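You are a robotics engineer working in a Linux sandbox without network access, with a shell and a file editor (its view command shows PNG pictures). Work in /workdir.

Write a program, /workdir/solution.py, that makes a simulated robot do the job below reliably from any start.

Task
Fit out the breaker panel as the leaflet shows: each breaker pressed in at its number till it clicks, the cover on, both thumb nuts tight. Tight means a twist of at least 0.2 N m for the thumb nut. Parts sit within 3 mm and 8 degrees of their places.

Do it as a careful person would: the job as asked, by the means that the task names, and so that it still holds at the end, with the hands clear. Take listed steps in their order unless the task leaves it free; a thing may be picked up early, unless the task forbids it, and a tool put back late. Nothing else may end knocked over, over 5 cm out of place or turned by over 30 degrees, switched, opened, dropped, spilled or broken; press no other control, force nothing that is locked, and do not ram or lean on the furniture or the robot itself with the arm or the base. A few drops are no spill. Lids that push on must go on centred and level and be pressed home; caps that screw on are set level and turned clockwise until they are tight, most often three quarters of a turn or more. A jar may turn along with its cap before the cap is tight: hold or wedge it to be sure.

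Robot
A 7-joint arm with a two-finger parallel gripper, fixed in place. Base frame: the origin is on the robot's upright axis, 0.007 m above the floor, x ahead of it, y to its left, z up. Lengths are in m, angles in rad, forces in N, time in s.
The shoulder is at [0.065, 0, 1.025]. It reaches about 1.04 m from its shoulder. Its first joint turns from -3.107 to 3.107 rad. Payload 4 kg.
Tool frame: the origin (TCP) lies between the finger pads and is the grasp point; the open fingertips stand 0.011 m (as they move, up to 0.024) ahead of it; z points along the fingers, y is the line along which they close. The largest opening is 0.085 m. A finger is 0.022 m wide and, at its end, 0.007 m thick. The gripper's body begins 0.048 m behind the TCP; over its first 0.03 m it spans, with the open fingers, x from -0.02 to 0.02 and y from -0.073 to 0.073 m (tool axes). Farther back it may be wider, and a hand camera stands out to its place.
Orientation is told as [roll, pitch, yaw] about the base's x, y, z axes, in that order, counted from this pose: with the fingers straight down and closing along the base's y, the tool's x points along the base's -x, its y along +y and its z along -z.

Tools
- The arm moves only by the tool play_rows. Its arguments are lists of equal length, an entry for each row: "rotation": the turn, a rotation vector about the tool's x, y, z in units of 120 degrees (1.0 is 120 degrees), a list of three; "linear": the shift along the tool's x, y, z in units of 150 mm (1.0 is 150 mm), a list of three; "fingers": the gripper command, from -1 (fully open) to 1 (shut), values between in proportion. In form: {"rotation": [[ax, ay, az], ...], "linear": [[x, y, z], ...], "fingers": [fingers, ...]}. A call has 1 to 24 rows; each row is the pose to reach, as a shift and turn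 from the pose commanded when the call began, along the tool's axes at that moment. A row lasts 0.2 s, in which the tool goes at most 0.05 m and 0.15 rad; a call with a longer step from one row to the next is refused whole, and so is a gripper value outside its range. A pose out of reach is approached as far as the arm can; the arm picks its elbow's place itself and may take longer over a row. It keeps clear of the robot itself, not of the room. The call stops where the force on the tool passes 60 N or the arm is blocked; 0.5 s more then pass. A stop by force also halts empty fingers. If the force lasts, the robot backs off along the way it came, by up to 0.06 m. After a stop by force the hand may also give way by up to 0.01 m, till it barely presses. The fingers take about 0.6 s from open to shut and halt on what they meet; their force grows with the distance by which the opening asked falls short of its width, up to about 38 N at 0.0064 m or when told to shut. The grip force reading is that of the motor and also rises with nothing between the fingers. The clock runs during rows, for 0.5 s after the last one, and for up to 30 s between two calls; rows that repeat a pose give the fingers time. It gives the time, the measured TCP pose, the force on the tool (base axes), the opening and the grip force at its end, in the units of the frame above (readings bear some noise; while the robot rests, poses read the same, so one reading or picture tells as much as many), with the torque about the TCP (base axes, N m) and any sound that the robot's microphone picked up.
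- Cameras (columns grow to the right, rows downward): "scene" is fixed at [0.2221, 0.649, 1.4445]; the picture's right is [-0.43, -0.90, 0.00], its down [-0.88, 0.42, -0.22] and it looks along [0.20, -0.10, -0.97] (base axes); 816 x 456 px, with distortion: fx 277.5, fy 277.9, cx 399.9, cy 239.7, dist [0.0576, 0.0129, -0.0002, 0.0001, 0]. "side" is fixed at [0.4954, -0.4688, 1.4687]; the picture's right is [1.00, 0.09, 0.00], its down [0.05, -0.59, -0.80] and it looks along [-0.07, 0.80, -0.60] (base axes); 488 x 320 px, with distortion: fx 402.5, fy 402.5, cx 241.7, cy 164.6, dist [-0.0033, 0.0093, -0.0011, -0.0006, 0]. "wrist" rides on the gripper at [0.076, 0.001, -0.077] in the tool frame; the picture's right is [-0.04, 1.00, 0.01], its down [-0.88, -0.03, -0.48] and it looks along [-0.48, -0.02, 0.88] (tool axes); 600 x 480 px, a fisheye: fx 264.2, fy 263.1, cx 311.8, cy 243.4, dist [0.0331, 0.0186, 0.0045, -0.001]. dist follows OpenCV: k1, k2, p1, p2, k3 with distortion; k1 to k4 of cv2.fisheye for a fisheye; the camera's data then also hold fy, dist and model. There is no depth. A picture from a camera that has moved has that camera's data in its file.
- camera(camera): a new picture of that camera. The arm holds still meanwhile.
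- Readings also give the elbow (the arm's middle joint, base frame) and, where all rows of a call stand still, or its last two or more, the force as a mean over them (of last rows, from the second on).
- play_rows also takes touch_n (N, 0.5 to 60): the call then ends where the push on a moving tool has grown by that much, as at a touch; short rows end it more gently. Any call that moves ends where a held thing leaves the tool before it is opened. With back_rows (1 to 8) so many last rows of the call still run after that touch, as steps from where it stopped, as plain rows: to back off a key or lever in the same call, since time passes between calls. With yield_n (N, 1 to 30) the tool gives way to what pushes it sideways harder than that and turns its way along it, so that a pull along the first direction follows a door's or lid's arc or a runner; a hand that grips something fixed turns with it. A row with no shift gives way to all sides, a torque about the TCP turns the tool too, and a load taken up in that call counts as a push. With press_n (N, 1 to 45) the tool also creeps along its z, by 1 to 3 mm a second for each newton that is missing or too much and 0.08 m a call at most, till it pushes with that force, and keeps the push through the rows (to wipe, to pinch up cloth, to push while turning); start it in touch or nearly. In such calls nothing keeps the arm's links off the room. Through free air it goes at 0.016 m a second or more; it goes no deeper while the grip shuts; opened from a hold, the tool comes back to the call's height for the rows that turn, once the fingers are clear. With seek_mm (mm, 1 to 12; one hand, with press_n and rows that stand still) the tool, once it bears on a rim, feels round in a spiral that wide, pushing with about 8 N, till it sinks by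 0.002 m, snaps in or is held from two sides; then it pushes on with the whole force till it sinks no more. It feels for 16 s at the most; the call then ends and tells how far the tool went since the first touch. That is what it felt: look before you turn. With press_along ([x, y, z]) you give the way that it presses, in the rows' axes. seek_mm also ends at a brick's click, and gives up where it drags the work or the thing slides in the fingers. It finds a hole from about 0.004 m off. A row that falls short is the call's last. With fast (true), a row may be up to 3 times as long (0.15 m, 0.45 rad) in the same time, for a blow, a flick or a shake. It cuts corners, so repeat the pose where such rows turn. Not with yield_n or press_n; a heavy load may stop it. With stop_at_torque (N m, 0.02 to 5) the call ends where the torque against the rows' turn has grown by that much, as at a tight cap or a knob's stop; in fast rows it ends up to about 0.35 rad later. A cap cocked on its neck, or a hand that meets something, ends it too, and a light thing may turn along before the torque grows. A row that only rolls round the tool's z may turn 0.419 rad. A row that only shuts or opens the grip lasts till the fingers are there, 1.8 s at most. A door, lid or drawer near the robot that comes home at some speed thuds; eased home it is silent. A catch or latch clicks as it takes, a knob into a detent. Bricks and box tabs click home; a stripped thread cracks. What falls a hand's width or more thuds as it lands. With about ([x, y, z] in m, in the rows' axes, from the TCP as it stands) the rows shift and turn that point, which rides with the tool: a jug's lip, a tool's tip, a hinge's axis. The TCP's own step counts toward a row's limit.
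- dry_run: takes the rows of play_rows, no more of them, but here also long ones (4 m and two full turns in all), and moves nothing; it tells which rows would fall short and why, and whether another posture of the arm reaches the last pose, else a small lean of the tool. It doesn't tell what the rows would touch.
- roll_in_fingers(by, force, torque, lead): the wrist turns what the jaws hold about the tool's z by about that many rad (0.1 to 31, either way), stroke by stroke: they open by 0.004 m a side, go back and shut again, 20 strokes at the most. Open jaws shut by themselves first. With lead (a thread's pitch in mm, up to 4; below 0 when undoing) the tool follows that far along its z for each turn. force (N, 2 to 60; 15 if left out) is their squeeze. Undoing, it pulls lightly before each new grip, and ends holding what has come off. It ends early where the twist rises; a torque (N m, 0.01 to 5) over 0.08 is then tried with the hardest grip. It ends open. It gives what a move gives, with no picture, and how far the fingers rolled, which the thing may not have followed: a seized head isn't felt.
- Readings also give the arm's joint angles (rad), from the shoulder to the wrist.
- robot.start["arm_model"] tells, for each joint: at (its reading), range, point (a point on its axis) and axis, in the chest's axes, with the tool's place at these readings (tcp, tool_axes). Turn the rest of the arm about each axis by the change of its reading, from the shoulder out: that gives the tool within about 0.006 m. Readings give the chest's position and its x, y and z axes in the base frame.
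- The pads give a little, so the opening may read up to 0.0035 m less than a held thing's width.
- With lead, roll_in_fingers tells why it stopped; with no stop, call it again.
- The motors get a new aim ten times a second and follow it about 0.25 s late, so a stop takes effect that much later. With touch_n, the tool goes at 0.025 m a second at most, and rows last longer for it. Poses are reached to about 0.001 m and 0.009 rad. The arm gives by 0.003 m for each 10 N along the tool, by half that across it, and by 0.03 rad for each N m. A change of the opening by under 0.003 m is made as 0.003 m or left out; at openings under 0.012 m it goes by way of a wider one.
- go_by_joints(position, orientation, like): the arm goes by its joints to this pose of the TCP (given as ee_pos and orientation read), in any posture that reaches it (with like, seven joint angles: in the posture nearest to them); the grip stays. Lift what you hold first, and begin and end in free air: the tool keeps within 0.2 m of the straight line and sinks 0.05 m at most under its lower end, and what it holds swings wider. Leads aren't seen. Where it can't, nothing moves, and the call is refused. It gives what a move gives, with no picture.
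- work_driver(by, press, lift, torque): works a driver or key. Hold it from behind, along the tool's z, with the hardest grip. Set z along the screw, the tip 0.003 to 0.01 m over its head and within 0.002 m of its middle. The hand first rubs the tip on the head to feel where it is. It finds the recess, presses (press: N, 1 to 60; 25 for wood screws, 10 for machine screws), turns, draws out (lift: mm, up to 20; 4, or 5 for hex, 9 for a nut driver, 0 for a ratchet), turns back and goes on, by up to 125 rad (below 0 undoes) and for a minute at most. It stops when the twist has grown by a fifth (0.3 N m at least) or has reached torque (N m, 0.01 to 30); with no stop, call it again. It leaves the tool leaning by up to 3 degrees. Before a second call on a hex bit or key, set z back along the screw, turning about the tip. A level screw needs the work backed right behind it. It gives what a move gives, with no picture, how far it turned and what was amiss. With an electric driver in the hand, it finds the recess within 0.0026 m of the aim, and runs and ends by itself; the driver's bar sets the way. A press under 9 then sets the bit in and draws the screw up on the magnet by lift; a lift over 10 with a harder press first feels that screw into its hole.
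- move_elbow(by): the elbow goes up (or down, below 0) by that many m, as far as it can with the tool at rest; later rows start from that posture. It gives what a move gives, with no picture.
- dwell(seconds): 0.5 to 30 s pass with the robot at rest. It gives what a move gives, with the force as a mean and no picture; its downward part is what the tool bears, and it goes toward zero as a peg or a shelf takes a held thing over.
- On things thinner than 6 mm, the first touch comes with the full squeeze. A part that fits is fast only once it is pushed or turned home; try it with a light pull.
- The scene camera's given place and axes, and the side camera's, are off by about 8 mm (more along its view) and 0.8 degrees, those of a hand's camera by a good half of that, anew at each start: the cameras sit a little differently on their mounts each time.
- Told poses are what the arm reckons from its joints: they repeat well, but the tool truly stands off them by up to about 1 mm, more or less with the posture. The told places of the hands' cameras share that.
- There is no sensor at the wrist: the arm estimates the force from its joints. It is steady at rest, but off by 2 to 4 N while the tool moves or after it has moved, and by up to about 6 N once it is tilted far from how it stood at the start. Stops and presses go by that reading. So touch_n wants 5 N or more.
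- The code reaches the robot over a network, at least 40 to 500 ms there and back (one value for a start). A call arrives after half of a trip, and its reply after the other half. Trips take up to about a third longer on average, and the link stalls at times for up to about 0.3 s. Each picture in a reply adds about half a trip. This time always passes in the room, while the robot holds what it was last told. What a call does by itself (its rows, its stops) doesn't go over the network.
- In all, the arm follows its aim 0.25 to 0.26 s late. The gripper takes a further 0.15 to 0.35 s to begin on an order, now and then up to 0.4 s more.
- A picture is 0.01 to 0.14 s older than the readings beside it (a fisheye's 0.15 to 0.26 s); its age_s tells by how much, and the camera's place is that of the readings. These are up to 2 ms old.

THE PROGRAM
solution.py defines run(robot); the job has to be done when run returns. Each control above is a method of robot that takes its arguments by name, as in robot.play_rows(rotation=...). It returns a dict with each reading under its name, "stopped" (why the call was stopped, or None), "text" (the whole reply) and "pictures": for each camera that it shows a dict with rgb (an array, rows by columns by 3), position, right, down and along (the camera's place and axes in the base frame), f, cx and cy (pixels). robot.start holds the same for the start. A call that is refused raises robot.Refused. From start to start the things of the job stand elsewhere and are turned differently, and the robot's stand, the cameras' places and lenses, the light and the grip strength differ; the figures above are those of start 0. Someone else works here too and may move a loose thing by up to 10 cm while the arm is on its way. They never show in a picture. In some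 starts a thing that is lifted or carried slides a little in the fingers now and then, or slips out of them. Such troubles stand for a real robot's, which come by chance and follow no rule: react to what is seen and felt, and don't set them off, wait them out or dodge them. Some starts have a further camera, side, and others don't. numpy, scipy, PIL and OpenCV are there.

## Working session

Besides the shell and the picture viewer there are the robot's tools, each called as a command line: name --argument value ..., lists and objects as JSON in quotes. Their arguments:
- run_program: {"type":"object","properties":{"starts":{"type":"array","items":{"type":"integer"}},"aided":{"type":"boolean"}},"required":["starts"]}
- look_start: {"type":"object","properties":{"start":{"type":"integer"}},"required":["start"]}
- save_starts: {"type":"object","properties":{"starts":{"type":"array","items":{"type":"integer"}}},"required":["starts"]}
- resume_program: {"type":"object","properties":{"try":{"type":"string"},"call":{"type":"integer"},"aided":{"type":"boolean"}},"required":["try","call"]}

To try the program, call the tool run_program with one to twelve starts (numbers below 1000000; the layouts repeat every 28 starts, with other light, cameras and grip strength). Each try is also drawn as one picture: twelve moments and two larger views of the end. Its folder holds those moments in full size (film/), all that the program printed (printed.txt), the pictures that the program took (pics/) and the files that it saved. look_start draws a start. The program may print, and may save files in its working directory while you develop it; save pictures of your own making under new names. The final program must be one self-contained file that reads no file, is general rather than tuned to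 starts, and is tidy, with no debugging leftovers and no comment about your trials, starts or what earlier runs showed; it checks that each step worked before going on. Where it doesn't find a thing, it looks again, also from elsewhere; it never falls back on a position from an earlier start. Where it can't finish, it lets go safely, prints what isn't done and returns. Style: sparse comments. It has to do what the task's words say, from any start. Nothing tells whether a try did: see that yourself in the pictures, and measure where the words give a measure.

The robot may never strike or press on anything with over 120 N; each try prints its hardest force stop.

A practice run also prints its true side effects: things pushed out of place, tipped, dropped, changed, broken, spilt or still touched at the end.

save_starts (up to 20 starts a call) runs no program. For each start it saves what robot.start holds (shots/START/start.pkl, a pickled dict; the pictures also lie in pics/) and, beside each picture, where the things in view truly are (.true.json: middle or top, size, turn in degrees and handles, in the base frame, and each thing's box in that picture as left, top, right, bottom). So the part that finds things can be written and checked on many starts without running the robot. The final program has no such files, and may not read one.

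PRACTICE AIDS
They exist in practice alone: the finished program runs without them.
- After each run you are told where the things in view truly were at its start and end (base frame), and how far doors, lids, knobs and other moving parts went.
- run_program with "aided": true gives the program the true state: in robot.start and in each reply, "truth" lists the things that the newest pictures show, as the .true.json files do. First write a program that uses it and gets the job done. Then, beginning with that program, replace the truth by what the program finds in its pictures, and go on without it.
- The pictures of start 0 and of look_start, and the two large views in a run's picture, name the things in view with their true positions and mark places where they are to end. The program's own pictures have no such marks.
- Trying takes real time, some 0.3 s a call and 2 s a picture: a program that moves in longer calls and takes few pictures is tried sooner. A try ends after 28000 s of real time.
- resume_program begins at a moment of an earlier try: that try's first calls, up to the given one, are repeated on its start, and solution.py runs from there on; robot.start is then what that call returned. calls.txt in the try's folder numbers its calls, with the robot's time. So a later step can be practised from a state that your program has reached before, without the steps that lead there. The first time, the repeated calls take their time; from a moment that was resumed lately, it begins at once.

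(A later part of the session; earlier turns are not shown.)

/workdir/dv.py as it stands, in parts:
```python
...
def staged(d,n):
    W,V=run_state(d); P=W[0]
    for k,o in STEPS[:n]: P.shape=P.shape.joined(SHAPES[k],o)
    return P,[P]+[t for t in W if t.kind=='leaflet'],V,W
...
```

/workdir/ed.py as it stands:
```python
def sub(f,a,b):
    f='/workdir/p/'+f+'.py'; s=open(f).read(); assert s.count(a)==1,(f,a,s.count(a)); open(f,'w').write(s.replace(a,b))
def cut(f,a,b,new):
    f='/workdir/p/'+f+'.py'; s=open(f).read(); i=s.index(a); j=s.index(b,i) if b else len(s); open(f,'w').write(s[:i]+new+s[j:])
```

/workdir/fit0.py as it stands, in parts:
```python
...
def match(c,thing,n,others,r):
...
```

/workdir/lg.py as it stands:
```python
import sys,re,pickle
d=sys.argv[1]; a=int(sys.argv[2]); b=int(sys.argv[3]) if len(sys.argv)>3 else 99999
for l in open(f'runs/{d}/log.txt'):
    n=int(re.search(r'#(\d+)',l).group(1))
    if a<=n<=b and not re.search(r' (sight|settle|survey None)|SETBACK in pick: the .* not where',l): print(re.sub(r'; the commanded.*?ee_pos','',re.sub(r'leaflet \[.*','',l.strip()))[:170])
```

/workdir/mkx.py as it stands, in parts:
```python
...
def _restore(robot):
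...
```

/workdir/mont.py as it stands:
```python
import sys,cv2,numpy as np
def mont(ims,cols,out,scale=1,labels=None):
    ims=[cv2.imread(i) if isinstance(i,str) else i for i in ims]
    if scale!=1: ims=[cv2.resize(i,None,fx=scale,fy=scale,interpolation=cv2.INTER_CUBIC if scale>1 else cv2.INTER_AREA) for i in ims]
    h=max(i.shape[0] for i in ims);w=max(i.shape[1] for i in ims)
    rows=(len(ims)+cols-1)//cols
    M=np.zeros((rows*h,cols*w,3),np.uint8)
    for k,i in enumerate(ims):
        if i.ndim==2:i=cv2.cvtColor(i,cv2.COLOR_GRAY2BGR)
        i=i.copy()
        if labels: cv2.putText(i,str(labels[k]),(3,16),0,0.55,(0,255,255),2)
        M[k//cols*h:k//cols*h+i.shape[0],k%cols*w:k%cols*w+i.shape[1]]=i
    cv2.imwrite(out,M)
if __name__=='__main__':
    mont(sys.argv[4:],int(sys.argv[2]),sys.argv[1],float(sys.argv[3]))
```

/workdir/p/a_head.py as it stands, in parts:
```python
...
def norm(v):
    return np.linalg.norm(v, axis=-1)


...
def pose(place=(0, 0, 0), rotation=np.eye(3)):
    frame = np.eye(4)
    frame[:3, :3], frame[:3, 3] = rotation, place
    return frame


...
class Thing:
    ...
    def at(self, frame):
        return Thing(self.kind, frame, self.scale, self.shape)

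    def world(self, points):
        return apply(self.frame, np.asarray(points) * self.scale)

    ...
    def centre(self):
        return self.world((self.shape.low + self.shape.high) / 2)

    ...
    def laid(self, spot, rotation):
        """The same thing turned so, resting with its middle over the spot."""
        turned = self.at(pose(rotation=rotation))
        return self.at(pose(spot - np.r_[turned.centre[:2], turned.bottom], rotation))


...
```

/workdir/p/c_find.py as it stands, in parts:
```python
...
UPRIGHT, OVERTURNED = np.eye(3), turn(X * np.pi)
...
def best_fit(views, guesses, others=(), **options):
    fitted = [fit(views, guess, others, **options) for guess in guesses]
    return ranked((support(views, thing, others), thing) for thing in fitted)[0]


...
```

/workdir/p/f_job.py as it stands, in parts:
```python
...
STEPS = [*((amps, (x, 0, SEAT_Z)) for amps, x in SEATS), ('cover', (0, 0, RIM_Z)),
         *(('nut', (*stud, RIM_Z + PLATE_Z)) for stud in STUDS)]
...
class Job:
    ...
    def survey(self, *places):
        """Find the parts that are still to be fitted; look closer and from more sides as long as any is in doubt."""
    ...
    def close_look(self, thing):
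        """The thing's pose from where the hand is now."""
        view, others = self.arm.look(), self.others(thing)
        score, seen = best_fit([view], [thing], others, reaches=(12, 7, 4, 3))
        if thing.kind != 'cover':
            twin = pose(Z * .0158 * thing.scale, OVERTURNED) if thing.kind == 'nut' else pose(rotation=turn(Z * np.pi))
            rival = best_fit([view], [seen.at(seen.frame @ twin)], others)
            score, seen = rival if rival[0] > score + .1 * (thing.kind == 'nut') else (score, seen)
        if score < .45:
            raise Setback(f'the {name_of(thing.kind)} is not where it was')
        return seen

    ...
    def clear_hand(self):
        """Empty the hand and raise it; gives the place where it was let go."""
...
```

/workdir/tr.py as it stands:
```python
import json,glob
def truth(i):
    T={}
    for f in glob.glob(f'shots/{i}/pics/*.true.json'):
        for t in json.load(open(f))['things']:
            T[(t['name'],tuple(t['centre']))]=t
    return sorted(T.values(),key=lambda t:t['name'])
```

```bash
cd /workdir && for d in runs/025_*; do echo "== $d"; grep -E "SETBACK|thud|pop|crack|start_thread False|press False" $d/log.txt | sed -E 's/; the commanded.*ee_pos//' | cut -c1-150; grep tighten $d/log.txt | sed -E 's/.*( [-0-9.]+ [-0-9.]+ [-0-9.]+ [-0-9.]+ [-0-9.]+\] [0-9]+).*/\1/'; done | grep -v "start63" | head -120; cat dv.py
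```

```text
== runs/025_start62
 0.44 0.62 0.73 0.54 0.4] 40
 0.57 0.45 0.51 0.52 0.51] 39
 #553 play_rows {ee_pos: [0.4899 0.1656 0.8458] contact_force: [0.0 -0.8 -0.3] opening: 0.026 heard: pop}
#554 t786 start_thread False [10.3 1.2 34. -7.8 -8.4 -2.2] 
#565 t811 start_thread False [ 3.6 13.4 37.3 56.2 -0.2 -1204.6] 
#571 t835 start_thread False [-4.9 -6.5 34.5 -3.5 1.9 -6.5] 
 #579 play_rows {ee_pos: [0.4885 0.1682 0.8204] contact_force: [-10.5 -8.1 -2.2] opening: 0.026 heard: pop}
#583 t863 start_thread False [ -3.2 15.5 39.1 66.3 4.3 -1198.9] 
#589 t888 start_thread False [ 5. -1.7 34.1 3.9 -3.6 1.6] 
 #644 play_rows {ee_pos: [0.4881 0.1683 0.8254] contact_force: [-7.5 -3.7 1.6] opening: 0.026 heard: pop}
#648 t982 start_thread False [ 4.6 9.7 40.5 57.1 38.8 -1197. ] 
 #654 play_rows {ee_pos: [0.4882 0.1686 0.8247] contact_force: [-8.8 -5.9 2.4] opening: 0.026 heard: pop}
#658 t1005 start_thread False [ 1.7 9.8 40.2 61.6 27.5 -1199.6] 
#664 t1030 start_thread False [-4.4 -6.5 34.3 -6.9 -3.2 -1.7] 
#674 t1047 start_thread False [ 3.3 2.6 41.6 55.8 57. -1190.3] 
#680 t1072 start_thread False [-4.9 -6.3 34.1 1.1 1.1 0.9] 
 #734 play_rows {ee_pos: [0.4884 0.1679 0.8197] contact_force: [-9.8 -7.5 3.6] opening: 0.026 heard: pop}
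#739 t1165 start_thread False [ 1.8 13.6 38.4 54.2 33.5 -1204.8] 
 #745 play_rows {ee_pos: [0.488 0.1678 0.8194] contact_force: [-14.6 -8.1 4.5] opening: 0.026 heard: pop}
#750 t1192 start_thread False [ 0.5 12.4 38.6 62.4 26.9 -1204.2] 
#755 t1216 start_thread False [-4.2 1.7 34.6 -1.2 -1.4 1.9] 
 #759 play_rows {ee_pos: [0.4873 0.1671 0.8259] contact_force: [-4.2 -6.7 2.1] opening: 0.026 heard: pop}
#763 t1230 start_thread False [ 0.9 8.1 41.9 62. 64.8 -1188.8] 
#773 t1251 start_thread False [ 1. 8. 41.5 61.8 65.8 -1188.8] 
#825 t1339 start_thread False [-0.3 -6.9 31.8 -3.9 0.9 -1.1] 
 #831 play_rows {ee_pos: [0.4944 0.1628 0.8219] contact_force: [-6.7 -13.4 8.0] opening: 0.0269 heard: pop pop}
#836 t1364 start_thread False [ 4.2 11.9 36.3 24.4 42.8 -1198.4] 
#842 t1389 start_thread False [-6.5 -2.9 36.3 -3.3 0.2 -1.1] 
#852 t1409 start_thread False [ 3.1 3.7 40.2 43.1 89.1 -1190.7] 
 0.45 0.36 0.65 0.42 0.7] 46
 0.43 0.48 0.57 0.33 0.57] 40
== runs/025_start64
 0.2 0.4 0.57 0.41 0.71] 47
 0.9 0.87 1.0 0.71 0.97] 42
== runs/025_start65
#61 SETBACK in close_look: the 40 A breaker is not where it was
#61 SETBACK in pick: the 40 A breaker is not where it was
 #175 play_rows {stopped: stopped in row 5: the held thing left the tool: [0.4985 0.3066 0.9043] contact_force: [-0.7 0.6 0.6] opening: 0.0152 heard: 
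 0.73 0.51 0.63 1.14 0.85] 53
 0.58 0.77 0.88 0.88 1.0] 42
== runs/025_start66
#384 t501 press False [-4.9 -3.8 13.4] [ 0.2 -0.2 10.9 -7.9 0.7 6.8] 
#392 t508 press False [-4. -4.7 11.2] [-0.3 0.1 10.8 -1.9 0.7 -1.5] 
#401 t517 press False [-3.7 -3.3 10.8] [ 0.5 1.2 10.5 10.1 0.6 0.6] 
#410 t525 press False [-5.2 -5.3 12.1] [ 0. 0.6 10.7 3.1 5.6 0.5] 
#436 SETBACK in pick: the cover is not in the fingers as it should be
 0.39 0.25 0.61 0.54 0.63] 41
 0.55 0.57 0.52 0.77 0.49] 47
== runs/025_start67
#451 SETBACK in pick: the nut is not in the fingers as it should be
 0.62 0.65 0.55 0.74 0.76] 43
 0.35 0.23 0.44 0.48 0.5] 38
== runs/025_start68
#504 SETBACK in pick: the fingers met something beside the 20 A breaker
 0.45 0.57 0.64 0.83 0.64] 47
 0.64 0.42 0.4 0.5 0.57] 53
== runs/025_start69
 0.52 0.47 0.5 0.38 0.57] 38
 0.37 0.25 0.33 0.51 0.25] 43
== runs/025_start70
 0.5 0.22 0.72 0.41 0.65] 42
 0.43 0.54 0.71 0.57 0.33] 48
== runs/025_start71
 0.51 0.47 0.66 0.5 0.68] 41
 0.69 0.27 0.54 0.42 0.65] 41
== runs/025_start72
#62 SETBACK in close_look: the 40 A breaker is not where it was
#62 SETBACK in pick: the 40 A breaker is not where it was
 0.47 0.62 0.61 0.67 0.5] 52
 0.35 0.43 0.46 0.64 0.47] 53
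== runs/025_start73
 0.65 0.31 0.68 0.17 0.76] 35
 0.51 0.26 0.71 0.72 0.48] 33
import sys,json,glob,os,pickle,time
from mont import mont
from tr import truth
for f in sorted(glob.glob('/workdir/p/[a-y]_*.py')): exec(compile(open(f).read(),f,'exec'))
np.set_printoptions(precision=4,suppress=True,linewidth=170)
def pic(f):
    f=f.replace('.png','').replace('.json','')
    p=json.load(open(f+'.json')); p['rgb']=cv2.imread(f+'.png')[:,:,::-1].copy(); return p
def mount_of(s):
    st=pickle.load(open(f'shots/{s}/start.pkl','rb'))
    return Mount(inverse(pose(st['ee_pos'],Rotation.from_euler('xyz',st['orientation']).as_matrix()@DOWN))@camera_frame(st['pictures']['wrist']))
def views_of(d,s):
    m=mount_of(s); return [View(pic(f),m,.085) for f in sorted(glob.glob(d+'/pics/*_wrist.png'))]
def draw(v,things,k=1,mask=True):
    im=v.rgb[:,:,::-1].astype(np.uint8).copy()
    if mask: im[v.clear==0,0]=130
    im=cv2.resize(im,None,fx=k,fy=k,interpolation=cv2.INTER_CUBIC)
    for t in things:
        P,n,o=trace(v,t,[u for u in things if u is not t],3)
        for u,e in zip(v.project(P),o):
            x,y=np.round((u+.5)*k-.5).astype(int); im[y:y+1+(k>1),x:x+1+(k>1)]=(0,255,0) if abs(e)<1.2 else (0,0,255)
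    return im
def yaw(T): return np.arctan2(T[1,0],T[0,0])

def run_state(d):
    import re
    s=int(d.split('start')[-1]); 
    p0=pic(d+'/pics/000_wrist.png')
    W=[Thing(k,f,sc,Shape([box(l[0]/MM,h[0]/MM,l[1]/MM,h[1]/MM,l[2]/MM,h[2]/MM) for l,h in parts]) if k=='leaflet' else None) for k,f,sc,parts in pickle.load(open(d+'/world.pkl','rb'))]
    l=[l for l in open(d+'/log.txt') if 'measure_panel' in l][0]
    e=np.array(list(map(float,re.findall(r'\[([^\]]*)\]',l)[-1].split())))*1e-3
    m=Mount(np.load(d+'/told.npy')) if os.path.exists(d+'/told.npy') else mount_of(s)
    m.frame=m.told@pose(e[:3],turn(e[3:]))
    calls=[int(l.split()[0]) for l in open(d+'/calls.txt') if 'camera' in l]
    files=sorted(glob.glob(d+'/pics/*_wrist.png'),key=lambda f:int(os.path.basename(f).split('_')[0]))[1:]
    return W,lambda a,b=None,o=.085:[View(pic(f),m,o) for c,f in zip(calls,files) if a<=c<=(b or a)]
def truth_at(d,n,name):
    T=[t for k,t in pickle.load(open(d+'/truth.pkl','rb')) if n-25<=k<=n]; R={}
    for t in T:
        for x in (t['things'] if isinstance(t,dict) else t):
            if name in x['name']: R[tuple(np.round(x['centre'],2))]=(x['centre'],x['yaw'],x.get('tilt'))
    return list(R.values())
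def crops(vs,c,things=(),h=55,k=2):
    row=[]
    for v in vs:
        u=(v.project(np.array(c))*k).astype(int).clip(0,[600*k,480*k]); im=np.pad(draw(v,things,k),((h*k,h*k),(h*k,h*k),(0,0))); row.append(im[u[1]:u[1]+2*h*k,u[0]:u[0]+2*h*k])
    row=(row+[0*row[0]]*6)[:6]
    return (255*(np.hstack(row)/255)**.7).astype(np.uint8)
def staged(d,n):
    W,V=run_state(d); P=W[0]
    for k,o in STEPS[:n]: P.shape=P.shape.joined(SHAPES[k],o)
    return P,[P]+[t for t in W if t.kind=='leaflet'],V,W
def aim_of(vs,P):
    A=np.zeros((3,3)); b=np.zeros(3)
    for v in vs:
        d=unit(v.tool[:3,:3]@[-.15,0,1]); M=np.eye(3)-np.outer(d,d); A+=M; b+=M@v.eye[:3,3]
    return np.r_[np.linalg.solve(A,b)[:2],P.frame[2,3]]
```

```bash
cd /workdir && python lg.py 025_start63 494 545 | cut -c1-200; grep -E "snap|click" runs/025_start63/log.txt | cut -c1-150; python - <<'E'
from dv import *
d='runs/025_start63'
P,O,V,W=staged(d,6)
calls=[int(l.split()[0]) for l in open(d+'/calls.txt') if 'camera' in l]
print([c for c in calls if 530<c<570 or 974<c<990])
rows=[]
for cs in ([c for c in calls if 530<c<560][:4],[c for c in calls if 974<c<1080][:4]):
    row=[]
    for c in cs:
        v=V(c)[0]; im=v.rgb[:,:,::-1].astype(np.uint8)
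        row.append(cv2.resize((255*(im[190:420,210:410]/255)**.6).astype(np.uint8),None,fx=2,fy=2,interpolation=cv2.INTER_CUBIC))
    rows.append(np.hstack(row))
cv2.imwrite('n63.png',np.vstack(rows))
E
```

```text
#494 t691 confirm cover 0.82 [ 0.3 -0.3 -0.4 -3.6 3.3 6.7]
#495 t691 plan nut c0.6 w0.026 o0.048 [-0.69 0.36 0.76 -0.01 0. 0. ] -> None
#498 t695 close_look nut [0.89 0.77] [-0.5 -0.1 0.1 0. 0. 9.1]
#504 t705 pick 0.0269 0.78 [-0.3 0.7 0.4 4.8 2.7 5.1] [-0.6 0.6 0.1 2.1 -0.1 0.5 0.1]
#507 play_rows {stopped: stopped in row 10: the held thing left the tool: [0.42 -0.1458 0.8535] contact_force: [-0.8 -1.4 0.4] opening: 0.0}
#529 t732 find 6 [nut 0.85 nut 0.73]
#529 t732 survey [nut [0.44 -0.309 0.742] 1.0 nut [0.373 -0.145 0.742] 1.0 
#531 t732 plan nut c0.7 w0.026 o0.048 [-0.43 0.34 0.76 -0.77 0. 0. ] -> None
#536 t744 close_look nut [0.8 0.88] [-0.8 -0.9 -0.1 0. 0. 47.1]
#544 t755 pick 0.026 0.49 [-0.8 2.3 0.3 7.3 6.6 -3.6] [-0.3 0.5 0.2 2.2 -0.2 0.4 -0.6]
 #170 play_rows {ee_pos: [0.4696 0.1254 0.813] contact_force: [-1.6 -2.9 18.5] opening: 0.0417 heard: snap}
 #231 play_rows {ee_pos: [0.4738 0.088 0.8121] contact_force: [-4.2 0.9 19.1] opening: 0.0417 heard: snap}
 #350 play_rows {ee_pos: [0.4763 0.0628 0.8126] contact_force: [-2.1 1.5 10.0] opening: 0.0417 heard: snap}
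 #410 play_rows {ee_pos: [0.4805 0.0247 0.8124] contact_force: [-5.3 1.5 18.4] opening: 0.0417 heard: snap}
 #464 play_rows {ee_pos: [0.4844 -0.0123 0.8152] contact_force: [-2.0 2.1 11.5] opening: 0.0417 heard: snap}
 #642 play_rows {stopped: stopped in row 3: it sank and bears again or is held from two sides; the commanded pose is now the measured one ee_pos: [0.4
 #652 play_rows {stopped: stopped in row 3: it sank and bears again or is held from two sides; the commanded pose is now the measured one ee_pos: [0.4
 #668 play_rows {stopped: stopped in row 3: it sank and bears again or is held from two sides; the commanded pose is now the measured one ee_pos: [0.4
 #743 play_rows {stopped: stopped in row 3: it sank and bears again or is held from two sides; the commanded pose is now the measured one ee_pos: [0.4
 #757 play_rows {stopped: stopped in row 3: it sank and bears again or is held from two sides; the commanded pose is now the measured one ee_pos: [0.4
 #767 play_rows {stopped: stopped in row 3: it sank and bears again or is held from two sides; the commanded pose is now the measured one ee_pos: [0.4
 #846 play_rows {stopped: stopped in row 3: it sank and bears again or is held from two sides; the commanded pose is now the measured one ee_pos: [0.4
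 #948 play_rows {ee_pos: [0.4676 0.0861 0.8301] contact_force: [-9.2 -5.8 42.9] opening: 0.0 heard: snap}
[536, 543, 549, 554, 565, 977, 983, 987]
```

View /workdir/n63.png

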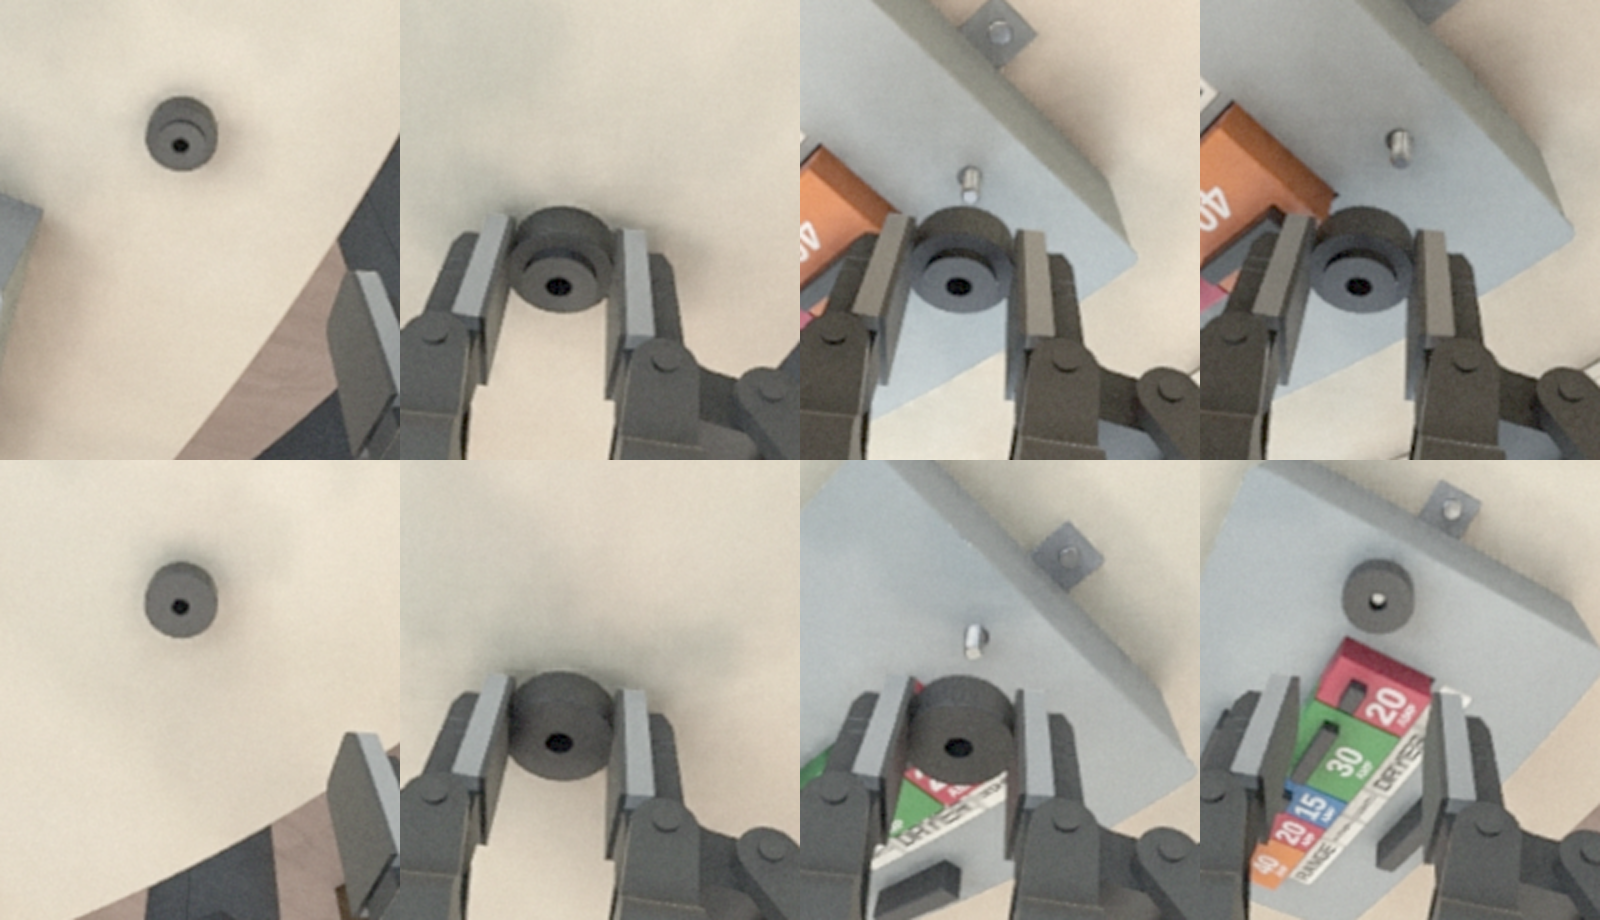

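```bash
cd /workdir && cat > t9.py <<'E'
from dv import *
import re
R=[]
for d in [d for a in ('022','024','025') for d in sorted(glob.glob(f'runs/{a}_*'))]:
    if not os.path.exists(d+'/world.pkl'): continue
    L=open(d+'/log.txt').read().split('\n')
    P,O,V,W=staged(d,6)
    last=None
    for l in L:
        m=re.match(r'#(\d+) t\d+ close_look (\w+) \[([^\]]*)\]',l)
        if m: last=m if m.group(2)=='nut' else None
        m=re.match(r'#(\d+) t\d+ pick (0\.\d+) (0\.\d+)',l)
        if m and last:
            a,b=int(last.group(1)),int(m.group(1))
            v1=V(a)[0]; v2=V(a+1,b,float(m.group(2)))[0]
            if v2.tool[2,2]>-.99: continue
            R.append((d,a,b,v1,v2,P,O,last.group(3),m.group(3)))
if __name__=='__main__':
  for d,a,b,v1,v2,P,O,s1,s2 in R:
    spot=np.r_[v2.tool[:2,3],P.frame[2,3]]
    if v2.tool[2,3]-spot[2]>.05: spot[2]+=.058*P.scale
    n=[Thing('nut',pose(),P.scale).laid(spot,f) for f in (UPRIGHT,OVERTURNED)]
    A=[best_fit([v1],[t],O,reaches=(12,7,4,3))[0] for t in n]
    B=[best_fit([v2],[t],O,slack=(.002,.002,.0003,0,0,.03),reaches=(9,5,3,3))[0] for t in n]
    print(d[5:],a,s1,s2,'| far %.2f %.2f d%+.2f | near %.2f %.2f d%+.2f'%(*A,A[0]-A[1],*B,B[0]-B[1]))
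E
python t9.py
```

```text
022_start0 685 0.87 0.77 0.79 | far 0.87 0.77 d+0.10 | near 0.78 0.55 d+0.24
022_start0 738 0.87 0.77 0.77 | far 0.85 0.74 d+0.11 | near 0.76 0.50 d+0.26
022_start0 791 0.87 0.76 0.74 | far 0.87 0.76 d+0.11 | near 0.78 0.51 d+0.26
022_start1 608 0.88 0.79 0.77 | far 0.88 0.78 d+0.10 | near 0.77 0.55 d+0.22
022_start1 712 0.85 0.77 0.77 | far 0.85 0.77 d+0.09 | near 0.76 0.56 d+0.20
022_start1 746 0.82 0.87 0.46 | far 0.82 0.88 d-0.06 | near 0.49 0.77 d-0.28
022_start1 837 0.81 0.7 0.0 | far 0.80 0.69 d+0.11 | near 0.00 0.00 d+0.00
022_start11 882 0.88 0.76 0.77 | far 0.88 0.76 d+0.12 | near 0.77 0.51 d+0.26
022_start11 995 0.89 0.76 0.77 | far 0.88 0.75 d+0.13 | near 0.77 0.53 d+0.25
022_start3 659 0.87 0.74 0.77 | far 0.87 0.74 d+0.13 | near 0.77 0.51 d+0.26
022_start3 758 0.89 0.76 0.66 | far 0.88 0.74 d+0.14 | near 0.70 0.48 d+0.22
022_start5 573 0.88 0.78 0.76 | far 0.88 0.77 d+0.11 | near 0.76 0.55 d+0.21
022_start5 679 0.88 0.78 0.77 | far 0.87 0.77 d+0.10 | near 0.78 0.54 d+0.24
022_start6 712 0.86 0.75 0.76 | far 0.86 0.76 d+0.10 | near 0.76 0.54 d+0.23
022_start6 764 0.86 0.75 0.77 | far 0.85 0.75 d+0.10 | near 0.77 0.50 d+0.28
022_start7 515 0.86 0.74 0.77 | far 0.86 0.74 d+0.12 | near 0.76 0.55 d+0.22
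022_start7 615 0.87 0.75 0.75 | far 0.86 0.75 d+0.11 | near 0.75 0.52 d+0.23
022_start7 691 0.86 0.75 0.75 | far 0.86 0.73 d+0.13 | near 0.76 0.48 d+0.28
022_start7 725 0.86 0.74 0.77 | far 0.86 0.73 d+0.13 | near 0.73 0.56 d+0.17
022_start8 514 0.88 0.76 0.77 | far 0.88 0.75 d+0.12 | near 0.78 0.51 d+0.27
022_start8 620 0.9 0.77 0.76 | far 0.90 0.77 d+0.13 | near 0.77 0.53 d+0.24
022_start8 654 0.87 0.75 0.8 | far 0.87 0.75 d+0.12 | near 0.79 0.48 d+0.31
022_start8 688 0.8 0.88 0.41 | far 0.79 0.88 d-0.09 | near 0.47 0.79 d-0.32
022_start9 626 0.86 0.72 0.76 | far 0.87 0.74 d+0.14 | near 0.76 0.46 d+0.30
022_start9 683 0.87 0.75 0.74 | far 0.87 0.75 d+0.12 | near 0.76 0.41 d+0.35
024_start50 495 0.88 0.74 0.78 | far 0.88 0.74 d+0.14 | near 0.78 0.38 d+0.40
024_start50 619 0.86 0.71 0.76 | far 0.86 0.74 d+0.12 | near 0.77 0.36 d+0.41
024_start51 475 0.86 0.74 0.6 | far 0.86 0.73 d+0.13 | near 0.59 0.44 d+0.15
024_start51 582 0.9 0.77 0.79 | far 0.90 0.78 d+0.12 | near 0.79 0.42 d+0.37
024_start52 519 0.88 0.74 0.81 | far 0.88 0.74 d+0.14 | near 0.83 0.39 d+0.43
024_start52 632 0.87 0.76 0.82 | far 0.88 0.76 d+0.12 | near 0.81 0.40 d+0.41
024_start53 519 0.88 0.79 0.8 | far 0.88 0.79 d+0.09 | near 0.80 0.44 d+0.36
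024_start53 659 0.88 0.77 0.79 | far 0.88 0.77 d+0.11 | near 0.80 0.44 d+0.36
024_start54 436 0.87 0.73 0.78 | far 0.86 0.73 d+0.14 | near 0.77 0.37 d+0.39
024_start54 560 0.85 0.72 0.78 | far 0.86 0.72 d+0.15 | near 0.76 0.41 d+0.35
024_start55 446 0.88 0.79 0.81 | far 0.89 0.78 d+0.10 | near 0.81 0.44 d+0.37
024_start55 564 0.86 0.76 0.8 | far 0.86 0.75 d+0.11 | near 0.80 0.43 d+0.37
024_start56 627 0.9 0.79 0.78 | far 0.90 0.79 d+0.10 | near 0.78 0.47 d+0.31
024_start56 757 0.88 0.78 0.79 | far 0.88 0.78 d+0.10 | near 0.80 0.51 d+0.29
024_start57 437 0.87 0.75 0.8 | far 0.87 0.74 d+0.13 | near 0.80 0.55 d+0.24
024_start57 549 0.88 0.76 0.78 | far 0.88 0.76 d+0.12 | near 0.79 0.52 d+0.27
024_start58 475 0.88 0.8 0.78 | far 0.88 0.80 d+0.08 | near 0.78 0.50 d+0.29
024_start58 595 0.88 0.8 0.8 | far 0.88 0.80 d+0.08 | near 0.80 0.51 d+0.29
024_start59 465 0.88 0.79 0.79 | far 0.89 0.78 d+0.10 | near 0.78 0.64 d+0.15
024_start59 577 0.9 0.8 0.76 | far 0.91 0.81 d+0.10 | near 0.76 0.61 d+0.15
024_start60 476 0.88 0.75 0.82 | far 0.88 0.75 d+0.13 | near 0.82 0.37 d+0.45
024_start60 580 0.89 0.75 0.81 | far 0.89 0.75 d+0.14 | near 0.81 0.48 d+0.33
024_start61 459 0.87 0.76 0.76 | far 0.87 0.77 d+0.11 | near 0.76 0.57 d+0.19
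024_start61 569 0.89 0.77 0.77 | far 0.88 0.77 d+0.11 | near 0.77 0.60 d+0.17
025_start62 473 0.85 0.73 0.78 | far 0.88 0.73 d+0.15 | near 0.78 0.59 d+0.19
025_start62 578 0.87 0.74 0.77 | far 0.87 0.77 d+0.10 | near 0.77 0.65 d+0.12
025_start63 498 0.89 0.77 0.78 | far 0.88 0.77 d+0.11 | near 0.79 0.49 d+0.30
025_start63 536 0.8 0.88 0.49 | far 0.80 0.88 d-0.08 | near 0.43 0.83 d-0.39
025_start63 626 0.8 0.89 0.46 | far 0.80 0.89 d-0.09 | near 0.45 0.83 d-0.38
025_start63 715 0.79 0.88 0.49 | far 0.78 0.88 d-0.10 | near 0.50 0.80 d-0.30
025_start63 808 0.79 0.87 0.47 | far 0.79 0.86 d-0.08 | near 0.46 0.83 d-0.37
025_start63 977 0.87 0.76 0.76 | far 0.88 0.76 d+0.12 | near 0.76 0.50 d+0.26
025_start64 406 0.87 0.76 0.82 | far 0.87 0.76 d+0.12 | near 0.81 0.41 d+0.40
025_start64 525 0.87 0.76 0.83 | far 0.87 0.75 d+0.12 | near 0.83 0.41 d+0.42
025_start65 566 0.87 0.75 0.8 | far 0.87 0.75 d+0.12 | near 0.80 0.48 d+0.32
025_start65 692 0.87 0.78 0.79 | far 0.87 0.78 d+0.10 | near 0.79 0.50 d+0.28
025_start66 491 0.88 0.76 0.82 | far 0.88 0.76 d+0.12 | near 0.82 0.42 d+0.39
025_start66 601 0.89 0.77 0.82 | far 0.89 0.76 d+0.13 | near 0.83 0.38 d+0.44
025_start67 480 0.87 0.71 0.0 | far 0.87 0.69 d+0.18 | near 0.00 0.00 d+0.00
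025_start67 590 0.88 0.75 0.78 | far 0.88 0.75 d+0.13 | near 0.77 0.44 d+0.34
025_start68 657 0.86 0.76 0.77 | far 0.86 0.76 d+0.11 | near 0.77 0.52 d+0.25
025_start68 776 0.86 0.75 0.77 | far 0.86 0.75 d+0.11 | near 0.77 0.58 d+0.20
025_start69 502 0.87 0.75 0.74 | far 0.87 0.75 d+0.13 | near 0.76 0.47 d+0.28
025_start69 605 0.87 0.75 0.74 | far 0.87 0.75 d+0.11 | near 0.75 0.52 d+0.23
025_start70 434 0.88 0.77 0.83 | far 0.89 0.77 d+0.12 | near 0.84 0.42 d+0.42
025_start70 544 0.87 0.75 0.82 | far 0.87 0.74 d+0.13 | near 0.80 0.44 d+0.36
025_start71 402 0.8 0.72 0.56 | far 0.83 0.72 d+0.11 | near 0.55 0.57 d-0.01
025_start71 509 0.88 0.77 0.82 | far 0.88 0.78 d+0.10 | near 0.81 0.42 d+0.39
025_start72 436 0.87 0.75 0.77 | far 0.87 0.75 d+0.12 | near 0.75 0.46 d+0.29
025_start72 562 0.88 0.77 0.8 | far 0.87 0.76 d+0.11 | near 0.80 0.43 d+0.37
025_start73 412 0.86 0.74 0.79 | far 0.86 0.74 d+0.12 | near 0.80 0.45 d+0.34
025_start73 510 0.87 0.77 0.79 | far 0.87 0.78 d+0.09 | near 0.78 0.47 d+0.31
```

```bash
cd /workdir && python lg.py 025_start67 440 510 | cut -c1-180; python lg.py 025_start71 398 425 | cut -c1-180; python - <<'E'
from t9 import *
rows=[[],[]]
for d,a,b,v1,v2,P,O,s1,s2 in R:
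    if (d[5:],a) in (('025_start67',480),('025_start71',402),('024_start51',475),('022_start1',837)):
        for r,v in zip(rows,(v1,v2)):
            im=v.rgb[:,:,::-1].astype(np.uint8)
            r.append((255*(im[60:440,120:500]/255)**.7).astype(np.uint8))
cv2.imwrite('n67.png',np.vstack([np.hstack(r) for r in rows]))
E
cat mkx.py x1.py
```

```text
#441 t526 confirm cover 0.88 [-0.9 -0.4 -0.9 -7.2 1.5 -1.7]
#442 t526 plan nut c0.4 w0.028 o0.050 [-0.06 0.38 0.77 0.04 0. 0. ] -> None
#445 t530 close_look nut [0.87 0.74] [-0.4 0.7 0.1 0. 0. 10.7]
#451 SETBACK in pick: the nut is not in the fingers as it should be
#473 t558 find 6 [nut 0.88 nut 0.86]
#473 t558 survey [nut [0.41 0.067 0.751] 1.0 nut [0.429 -0.121 0.752] 1.0 
#475 t558 plan nut c1.4 w0.028 o0.037 [0.19 0.36 0.77 0.18 0. 0. ] -> None
#480 t568 close_look nut [0.87 0.71] [ -0.1 -0. 0.1 0. 0. 134.8]
#488 t579 pick 0.0272 0.0 [0.3 0.4 0. 0.2 2.2 1.1] [ 0.6 0.6 0.5 2.2 -0.5 0.6 0.7]
#491 t584 remeasure [0.79 0.81] [ 0.2 -0.3 1. -15.6 -44.5 25.2]
#502 t612 start_thread True [ -0.6 -0.3 5.6 21.4 9.7 -1196.6]
#398 t497 confirm cover 0.93 [-0.8 0.9 0.2 -6. 1.9 -0.2]
#399 t497 plan nut c0.5 w0.025 o0.047 [0.77 0.38 0.76 0.03 0. 0. ] -> None
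#402 t502 close_look nut [0.8 0.72] [ -0.1 -0.1 0.1 0. 0. -13.4]
#410 t513 pick 0.0252 0.56 [-1.5 -1.2 0.1 -5.3 7.3 1.1] [ 0.2 0.7 -0.8 2.1 0.8 0.7 -0.7]
#413 t518 remeasure [0.72 0.84] [ -0.4 -0.4 0.4 -9.1 -20.1 0.7]
#417 play_rows {stopped: stopped in row 3: it sank and bears again or is held from two sides: [0.2771 0.4844 0.8234] contact_force: [-0.6 -0.2 2.5] opening: 0.0252 the to
#423 t535 start_thread True [ 0.3 -1.5 5.1 -14.4 -5.7 -1198.1]
"""mkx.py script run_dir steps_done : solution.py that restores the job's state from that run"""
import sys,pickle,glob,re
d=sys.argv[2]
w=pickle.load(open(d+'/world.pkl','rb'))
l=[l for l in open(d+'/log.txt') if 'measure_panel' in l][0]
m=list(map(float,re.findall(r'\[([^\]]*)\]',l)[-1].split()))
src=''.join(open(f).read() for f in sorted(glob.glob('p/*.py')))
open('solution.py','w').write(src+open('dbg.py').read()+'''
import pickle
def _restore(robot):
    job=_J[0]=Job(_Robot(robot)); arm=job.arm; m=np.array(%r)*1e-3
    arm.mount.frame=arm.mount.told@pose(m[:3],turn(m[3:]))
    W=[Thing(k,f,sc,Shape([box(l[0]/MM,h[0]/MM,l[1]/MM,h[1]/MM,l[2]/MM,h[2]/MM) for l,h in parts]) if k=='leaflet' else None) for k,f,sc,parts in pickle.loads(%r)]
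    job.panel=W[0]; job.leaflet=[t for t in W if t.kind=='leaflet']; job.loose=[t for t in W[1:] if t.kind!='leaflet']
    job.ground=cv2.convexHull(np.concatenate([t.outline for t in W])[:,:2].astype(np.float32))
    for _ in range(%d):
        k,o=job.steps.pop(0); job.panel.shape=job.panel.shape.joined(SHAPES[k],o)
    return job
'''%(m,pickle.dumps(w),int(sys.argv[3]))+open(sys.argv[1]).read())
def run(robot):
    job=_restore(robot); arm=job.arm; arm.jaws=0
    offset=job.steps[0][1]; place=job.place_of(offset)
    across = np.diag([np.sign(offset[0]), -np.sign(offset[0]), -1]) @ turn(-Z * .7)
    width = NUT_WIDTH * MM * job.panel.scale
    job.held=Thing('nut',inverse(pose(Z * (.004 + tip_ahead(width)), across)),job.panel.scale); job.source=(arm.frame,Grip(0,None,width,width+.01))
    job.loose=[]
    v=arm.look(); job.remeasure(v); place=job.sight(v,offset)
    def st(t): print(t,(1e3*(arm.frame@job.held.frame-place)[:3,3]).round(1),arm.force)
    for off in (.009,0):
        arm.settle(job.tool_for(moved(place,X*off),.02)); st('over')
        arm.send([pose()] * 3, press_n=10, seek_mm=2 if off else 5); st('seek'); r=arm.robot.last
        print({k:v for k,v in r.items() if k not in('text','orientation','joint angles','ft_torque','clock','gripper_force','elbow','chest position','chest axes','pictures','ee_pos')})
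        arm.send([pose()]*2); st('rest')
        arm.send([pose(Z*.0035)]); st('down')
        arm.roll(0,STROKE,.21); st('rolled')
        for k in range(7): arm.send([pose(-Z*.002)]); st(f'up{2*k+2}')
```

View /workdir/n67.png

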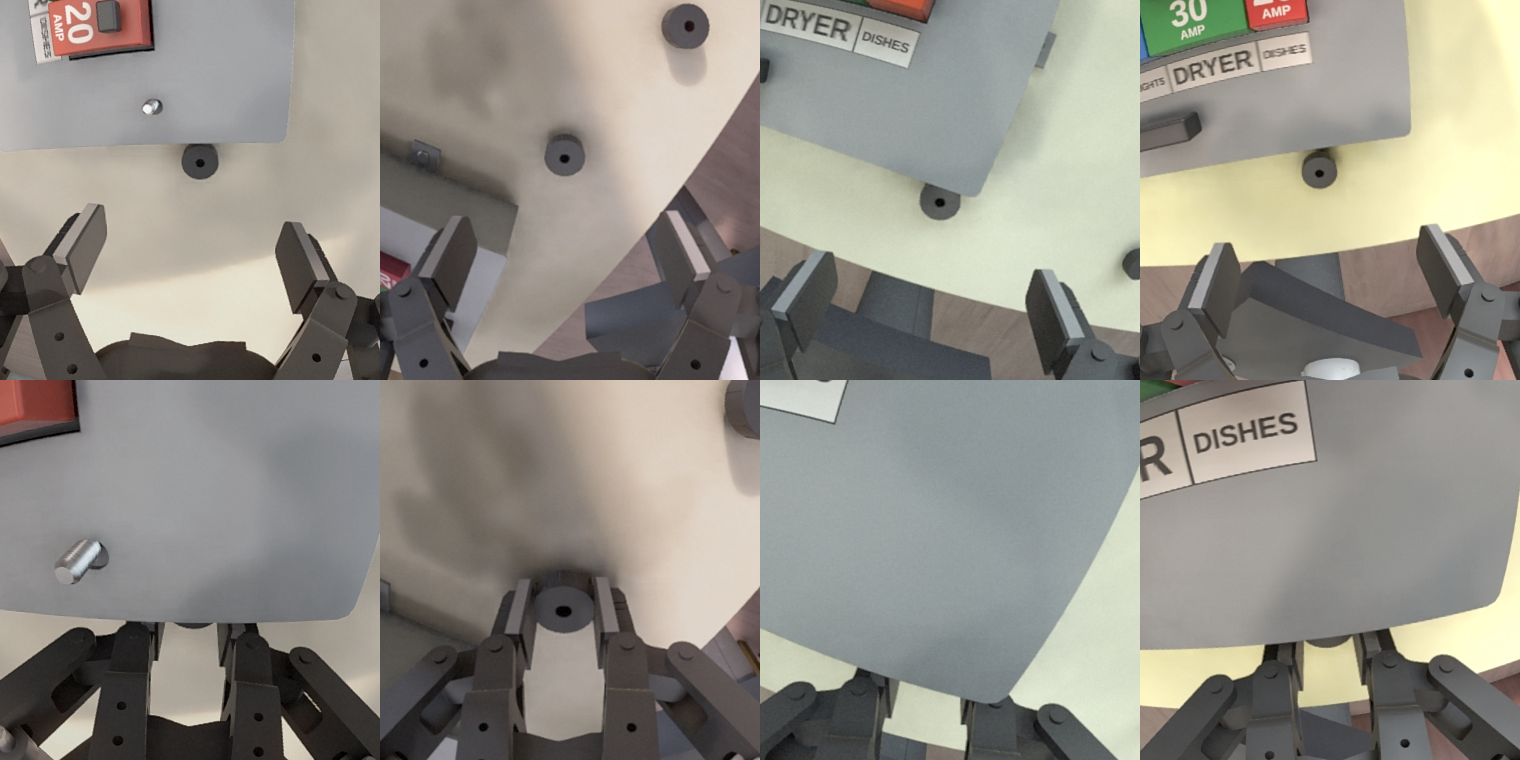

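```bash
cd /workdir && grep -E "^ ?#(642|652|668|743|757|767|846|856|948) play" runs/025_start63/log.txt | sed -E 's/stopped in.*ee_pos//' | cut -c1-220; echo; grep -c "heard" runs/025_start6[245]/log.txt; grep -h "sank" runs/02[45]_*/log.txt | grep -c heard; for d in $(grep -l press_again runs/022*/log.txt); do echo $d; grep -B3 press_again $d | cut -c1-160; done; grep -E "confirm|press " runs/025_start63/log.txt | cut -c1-140; grep -ho "heard: .*}" runs/02[0-5]_*/log.txt | sed 's/ the tool went.*//' | sort | uniq -c
```

```text
 #642 play_rows {stopped: : [0.4921 0.1698 0.8298] contact_force: [-0.8 -0.8 2.0] opening: 0.026 the tool went since the first touch: [0.0045 -0.0064 -0.0016] heard: snap}
 #652 play_rows {stopped: : [0.4932 0.1727 0.829] contact_force: [-0.7 -0.5 0.5] opening: 0.026 the tool went since the first touch: [0.0037 -0.0042 -0.0022] heard: snap}
 #668 play_rows {stopped: : [0.4849 0.1687 0.8309] contact_force: [-0.3 0.2 0.9] opening: 0.026 the tool went since the first touch: [-0.0026 -0.0052 -0.0001] heard: snap}
 #743 play_rows {stopped: : [0.4953 0.1738 0.8235] contact_force: [-0.3 0.9 1.1] opening: 0.026 the tool went since the first touch: [0.0055 -0.0029 -0.0065] heard: snap}
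 #757 play_rows {stopped: : [0.4906 0.1719 0.83] contact_force: [-1.4 -0.6 1.2] opening: 0.026 the tool went since the first touch: [0.0026 -0.0026 0.0002] heard: snap}
 #767 play_rows {stopped: : [0.4879 0.1735 0.8295] contact_force: [-0.6 0.3 0.5] opening: 0.026 the tool went since the first touch: [0.0023 -0.0031 0.0001] heard: snap}
 #846 play_rows {stopped: : [0.4866 0.1684 0.8308] contact_force: [-0.7 -0.9 1.1] opening: 0.0263 the tool went since the first touch: [-0.0007 -0.0054 0.0] heard: snap}
 #856 play_rows {stopped: : [0.4812 0.1816 0.8254] contact_force: [-0.4 -1.0 1.0] opening: 0.0263 the tool went since the first touch: [-0.0044 0.0061 -0.0052]}
 #948 play_rows {ee_pos: [0.4676 0.0861 0.8301] contact_force: [-9.2 -5.8 42.9] opening: 0.0 heard: snap}

runs/025_start62/log.txt:5
runs/025_start64/log.txt:5
runs/025_start65/log.txt:6
7
runs/022_start0/log.txt
#414 t654 press True [-0.6 -4.5 9. ] [-0.5 0.3 0.2 1. 0.8 -3.1] 
#418 t659 sight [-0.1 -0.2 -0.1 0. 0. 0.2] 
#418 t659 confirm 15 0.9 [ 0.3 -0. 0.7 2.8 -3.3 -1.1] 
#442 t702 press_again 1 
runs/022_start1/log.txt
#403 t732 press True [-4.7 0.4 9.5] [-0.5 -0.1 -0.2 0.4 2.8 1.9] 
#407 t737 sight [-0.1 -0.4 -0.1 0. 0. 0.2] 
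#407 t737 confirm 15 0.89 [ 0.1 -0.2 0.4 0.9 -3.7 11.9] 
#432 t787 press_again 1 
runs/022_start10/log.txt
#330 t482 press True [ -8. -11.6 45.1] [-1.2 0. -0. 1. 1.7 2.5] 
#334 t486 sight [-0. 0.3 0.4 0. 0. 0. ] 
#334 t486 confirm 15 0.86 [ 0. 0.5 1.1 2.6 -4.7 5.8] 
#358 t525 press_again 1 
runs/022_start11/log.txt
#487 t908 press True [-10.6 -3. 37.2] [-0.5 -0.6 0.1 -2.8 1. 1.3] 
#491 t913 sight [ 0.1 -0.1 0.1 0. 0. 0.4] 
#491 t913 confirm 15 0.9 [ 0.3 0.1 0.9 1.2 -4.1 0.8] 
#517 t962 press_again 1 
runs/022_start2/log.txt
#278 t384 press True [-4.5 -6.4 28.8] [-0.2 0.3 -0.2 -0.7 0. -2.5] 
#282 t388 sight [ 0.1 -0. 0.2 0. 0. 0.3] 
#282 t388 confirm 15 0.86 [ 0.4 0.4 0.7 3.9 -3.9 11.9] 
#310 t441 press_again 1 
runs/022_start6/log.txt
#532 t820 press True [ 2.4 -13.3 22.2] [ 1.4 0.4 1.2 2. -2.3 -0.9] 
#536 t825 sight [-0.4 -0.5 -0.4 0. 0. 0.1] 
#536 t825 confirm 30 0.86 [ 0. -0. 0.1 6.3 -5.3 2.9] 
#568 t878 press_again 1 
runs/022_start9/log.txt
#339 t553 press True [-7. -2.7 33.4] [-0.5 0.1 -0.2 0.6 2.7 2.4] 
#343 t557 sight [-0. -0.1 0. 0. 0. 0.1] 
#343 t557 confirm 15 0.9 [ 0.4 -0.3 0.9 -2.6 -3.4 4.4] 
#370 t608 press_again 1 
#170 t243 press True [-1.6 -2.9 18.5] [-0.3 0.3 0.9 1.4 1.9 -1.9] 
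#174 t247 confirm 40 0.93 [ 0.4 0.1 0.6 7. -0.8 -1.8] 
#231 t326 press True [-4.2 0.9 19.1] [-1.2 0. 0.4 -2.3 4.3 0.3] 
#235 t330 confirm 20 0.87 [-0.1 0.2 0.6 4.7 -2.1 5.5] 
#350 t500 press True [-2.1 1.5 10. ] [-0.9 -0.1 0.2 -0.5 -2. 1.6] 
#354 t504 confirm 15 0.91 [-0.1 0.2 0.3 4.4 -3.2 8. ] 
#410 t583 press True [-5.3 1.5 18.4] [-1.1 0.4 0.5 2.9 2.8 2.6] 
#414 t587 confirm 30 0.86 [ 0.2 0.3 0.3 7.1 -1.4 4.1] 
#464 t654 press True [-2. 2.1 11.5] [-2.1 0. 1.1 4.5 17. 2.6] 
#468 t658 confirm 20 0.94 [-0.2 0.1 0.4 4.4 -2.8 7.9] 
#494 t691 confirm cover 0.82 [ 0.3 -0.3 -0.4 -3.6 3.3 6.7] 
#931 t1605 confirm nut 0.79 [-2.4 -0.4 -0.4 -0.2 -0.5 1.6] 
#1075 t1907 confirm nut 0.81 [ 1. -0.1 0.3 0.1 0.3 0.9] 
      1 heard: pop pop}
      8 heard: pop}
    218 heard: snap}
      1 heard: thud thud}
     10 heard: thud}
```

```bash
cd /workdir && python - <<'E'
from ed import *
sub('f_job','''            rival = best_fit([view], [seen.at(seen.frame @ twin)], others)
            score, seen = rival if rival[0] > score + .1 * (thing.kind == 'nut') else (score, seen)
''','''            rival = best_fit([view], [seen.at(seen.frame @ twin)], others)
            score, seen = rival if rival[0] > score + .01 else (score, seen)
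''')
E
cat > x2.py <<'E'
def run(robot):
    job=_restore(robot); np.save('told.npy',job.arm.mount.told)
    del job.steps[1:]
    job.survey(job.clear_hand())
    job.steps.append(STEPS[-1]); job.survey(); del job.steps[1:]
    job.loose=[min(job.loose,key=lambda t:norm(t.centre[:2]-[.373,-.145]))]
    job.run(); print(job.steps)
E
python mkx.py x2.py runs/025_start63 6
```

```text
(no output)
```

resume_program --try "025_start63" --call 507

```text
start 63: the program ran to its end; ended at 1060 s after 207 calls; force stops 0; side effects: none; picture: runs/026_start63/film.png
truly, at the start (base frame, m): panel cover middle [0.565, -0.266, 0.745], turned -98.0 degrees; forty amp breaker middle [0.518, 0.307, 0.76], turned 82.0 degrees; twenty amp breaker middle [0.349, 0.304, 0.747], turned -92.0 degrees; fifteen amp breaker middle [0.343, 0.167, 0.747], turned -175.0 degrees; thirty amp breaker middle [0.566, 0.446, 0.76], turned 105.0 degrees; twenty amp breaker middle [0.413, 0.432, 0.747], turned -53.0 degrees; thumb nut middle [0.338, -0.229, 0.743], turned -36.0 degrees; thumb nut middle [0.439, -0.31, 0.743], turned 123.0 degrees
truly, at the end (base frame, m): panel cover middle [0.476, 0.062, 0.8], turned -83.0 degrees; forty amp breaker middle [0.47, 0.125, 0.78], turned -84.0 degrees; twenty amp breaker middle [0.474, 0.087, 0.78], turned -84.0 degrees; fifteen amp breaker middle [0.476, 0.062, 0.78], turned -84.0 degrees; thirty amp breaker middle [0.48, 0.025, 0.78], turned -84.0 degrees; twenty amp breaker middle [0.484, -0.013, 0.78], turned -84.0 degrees; thumb nut middle [0.484, 0.18, 0.8], turned 176.0 degrees; thumb nut middle [0.439, -0.31, 0.743], turned 123.0 degrees; leaflet middle [0.802, 0.164, 0.877], turned -79.0 degrees
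[]
```

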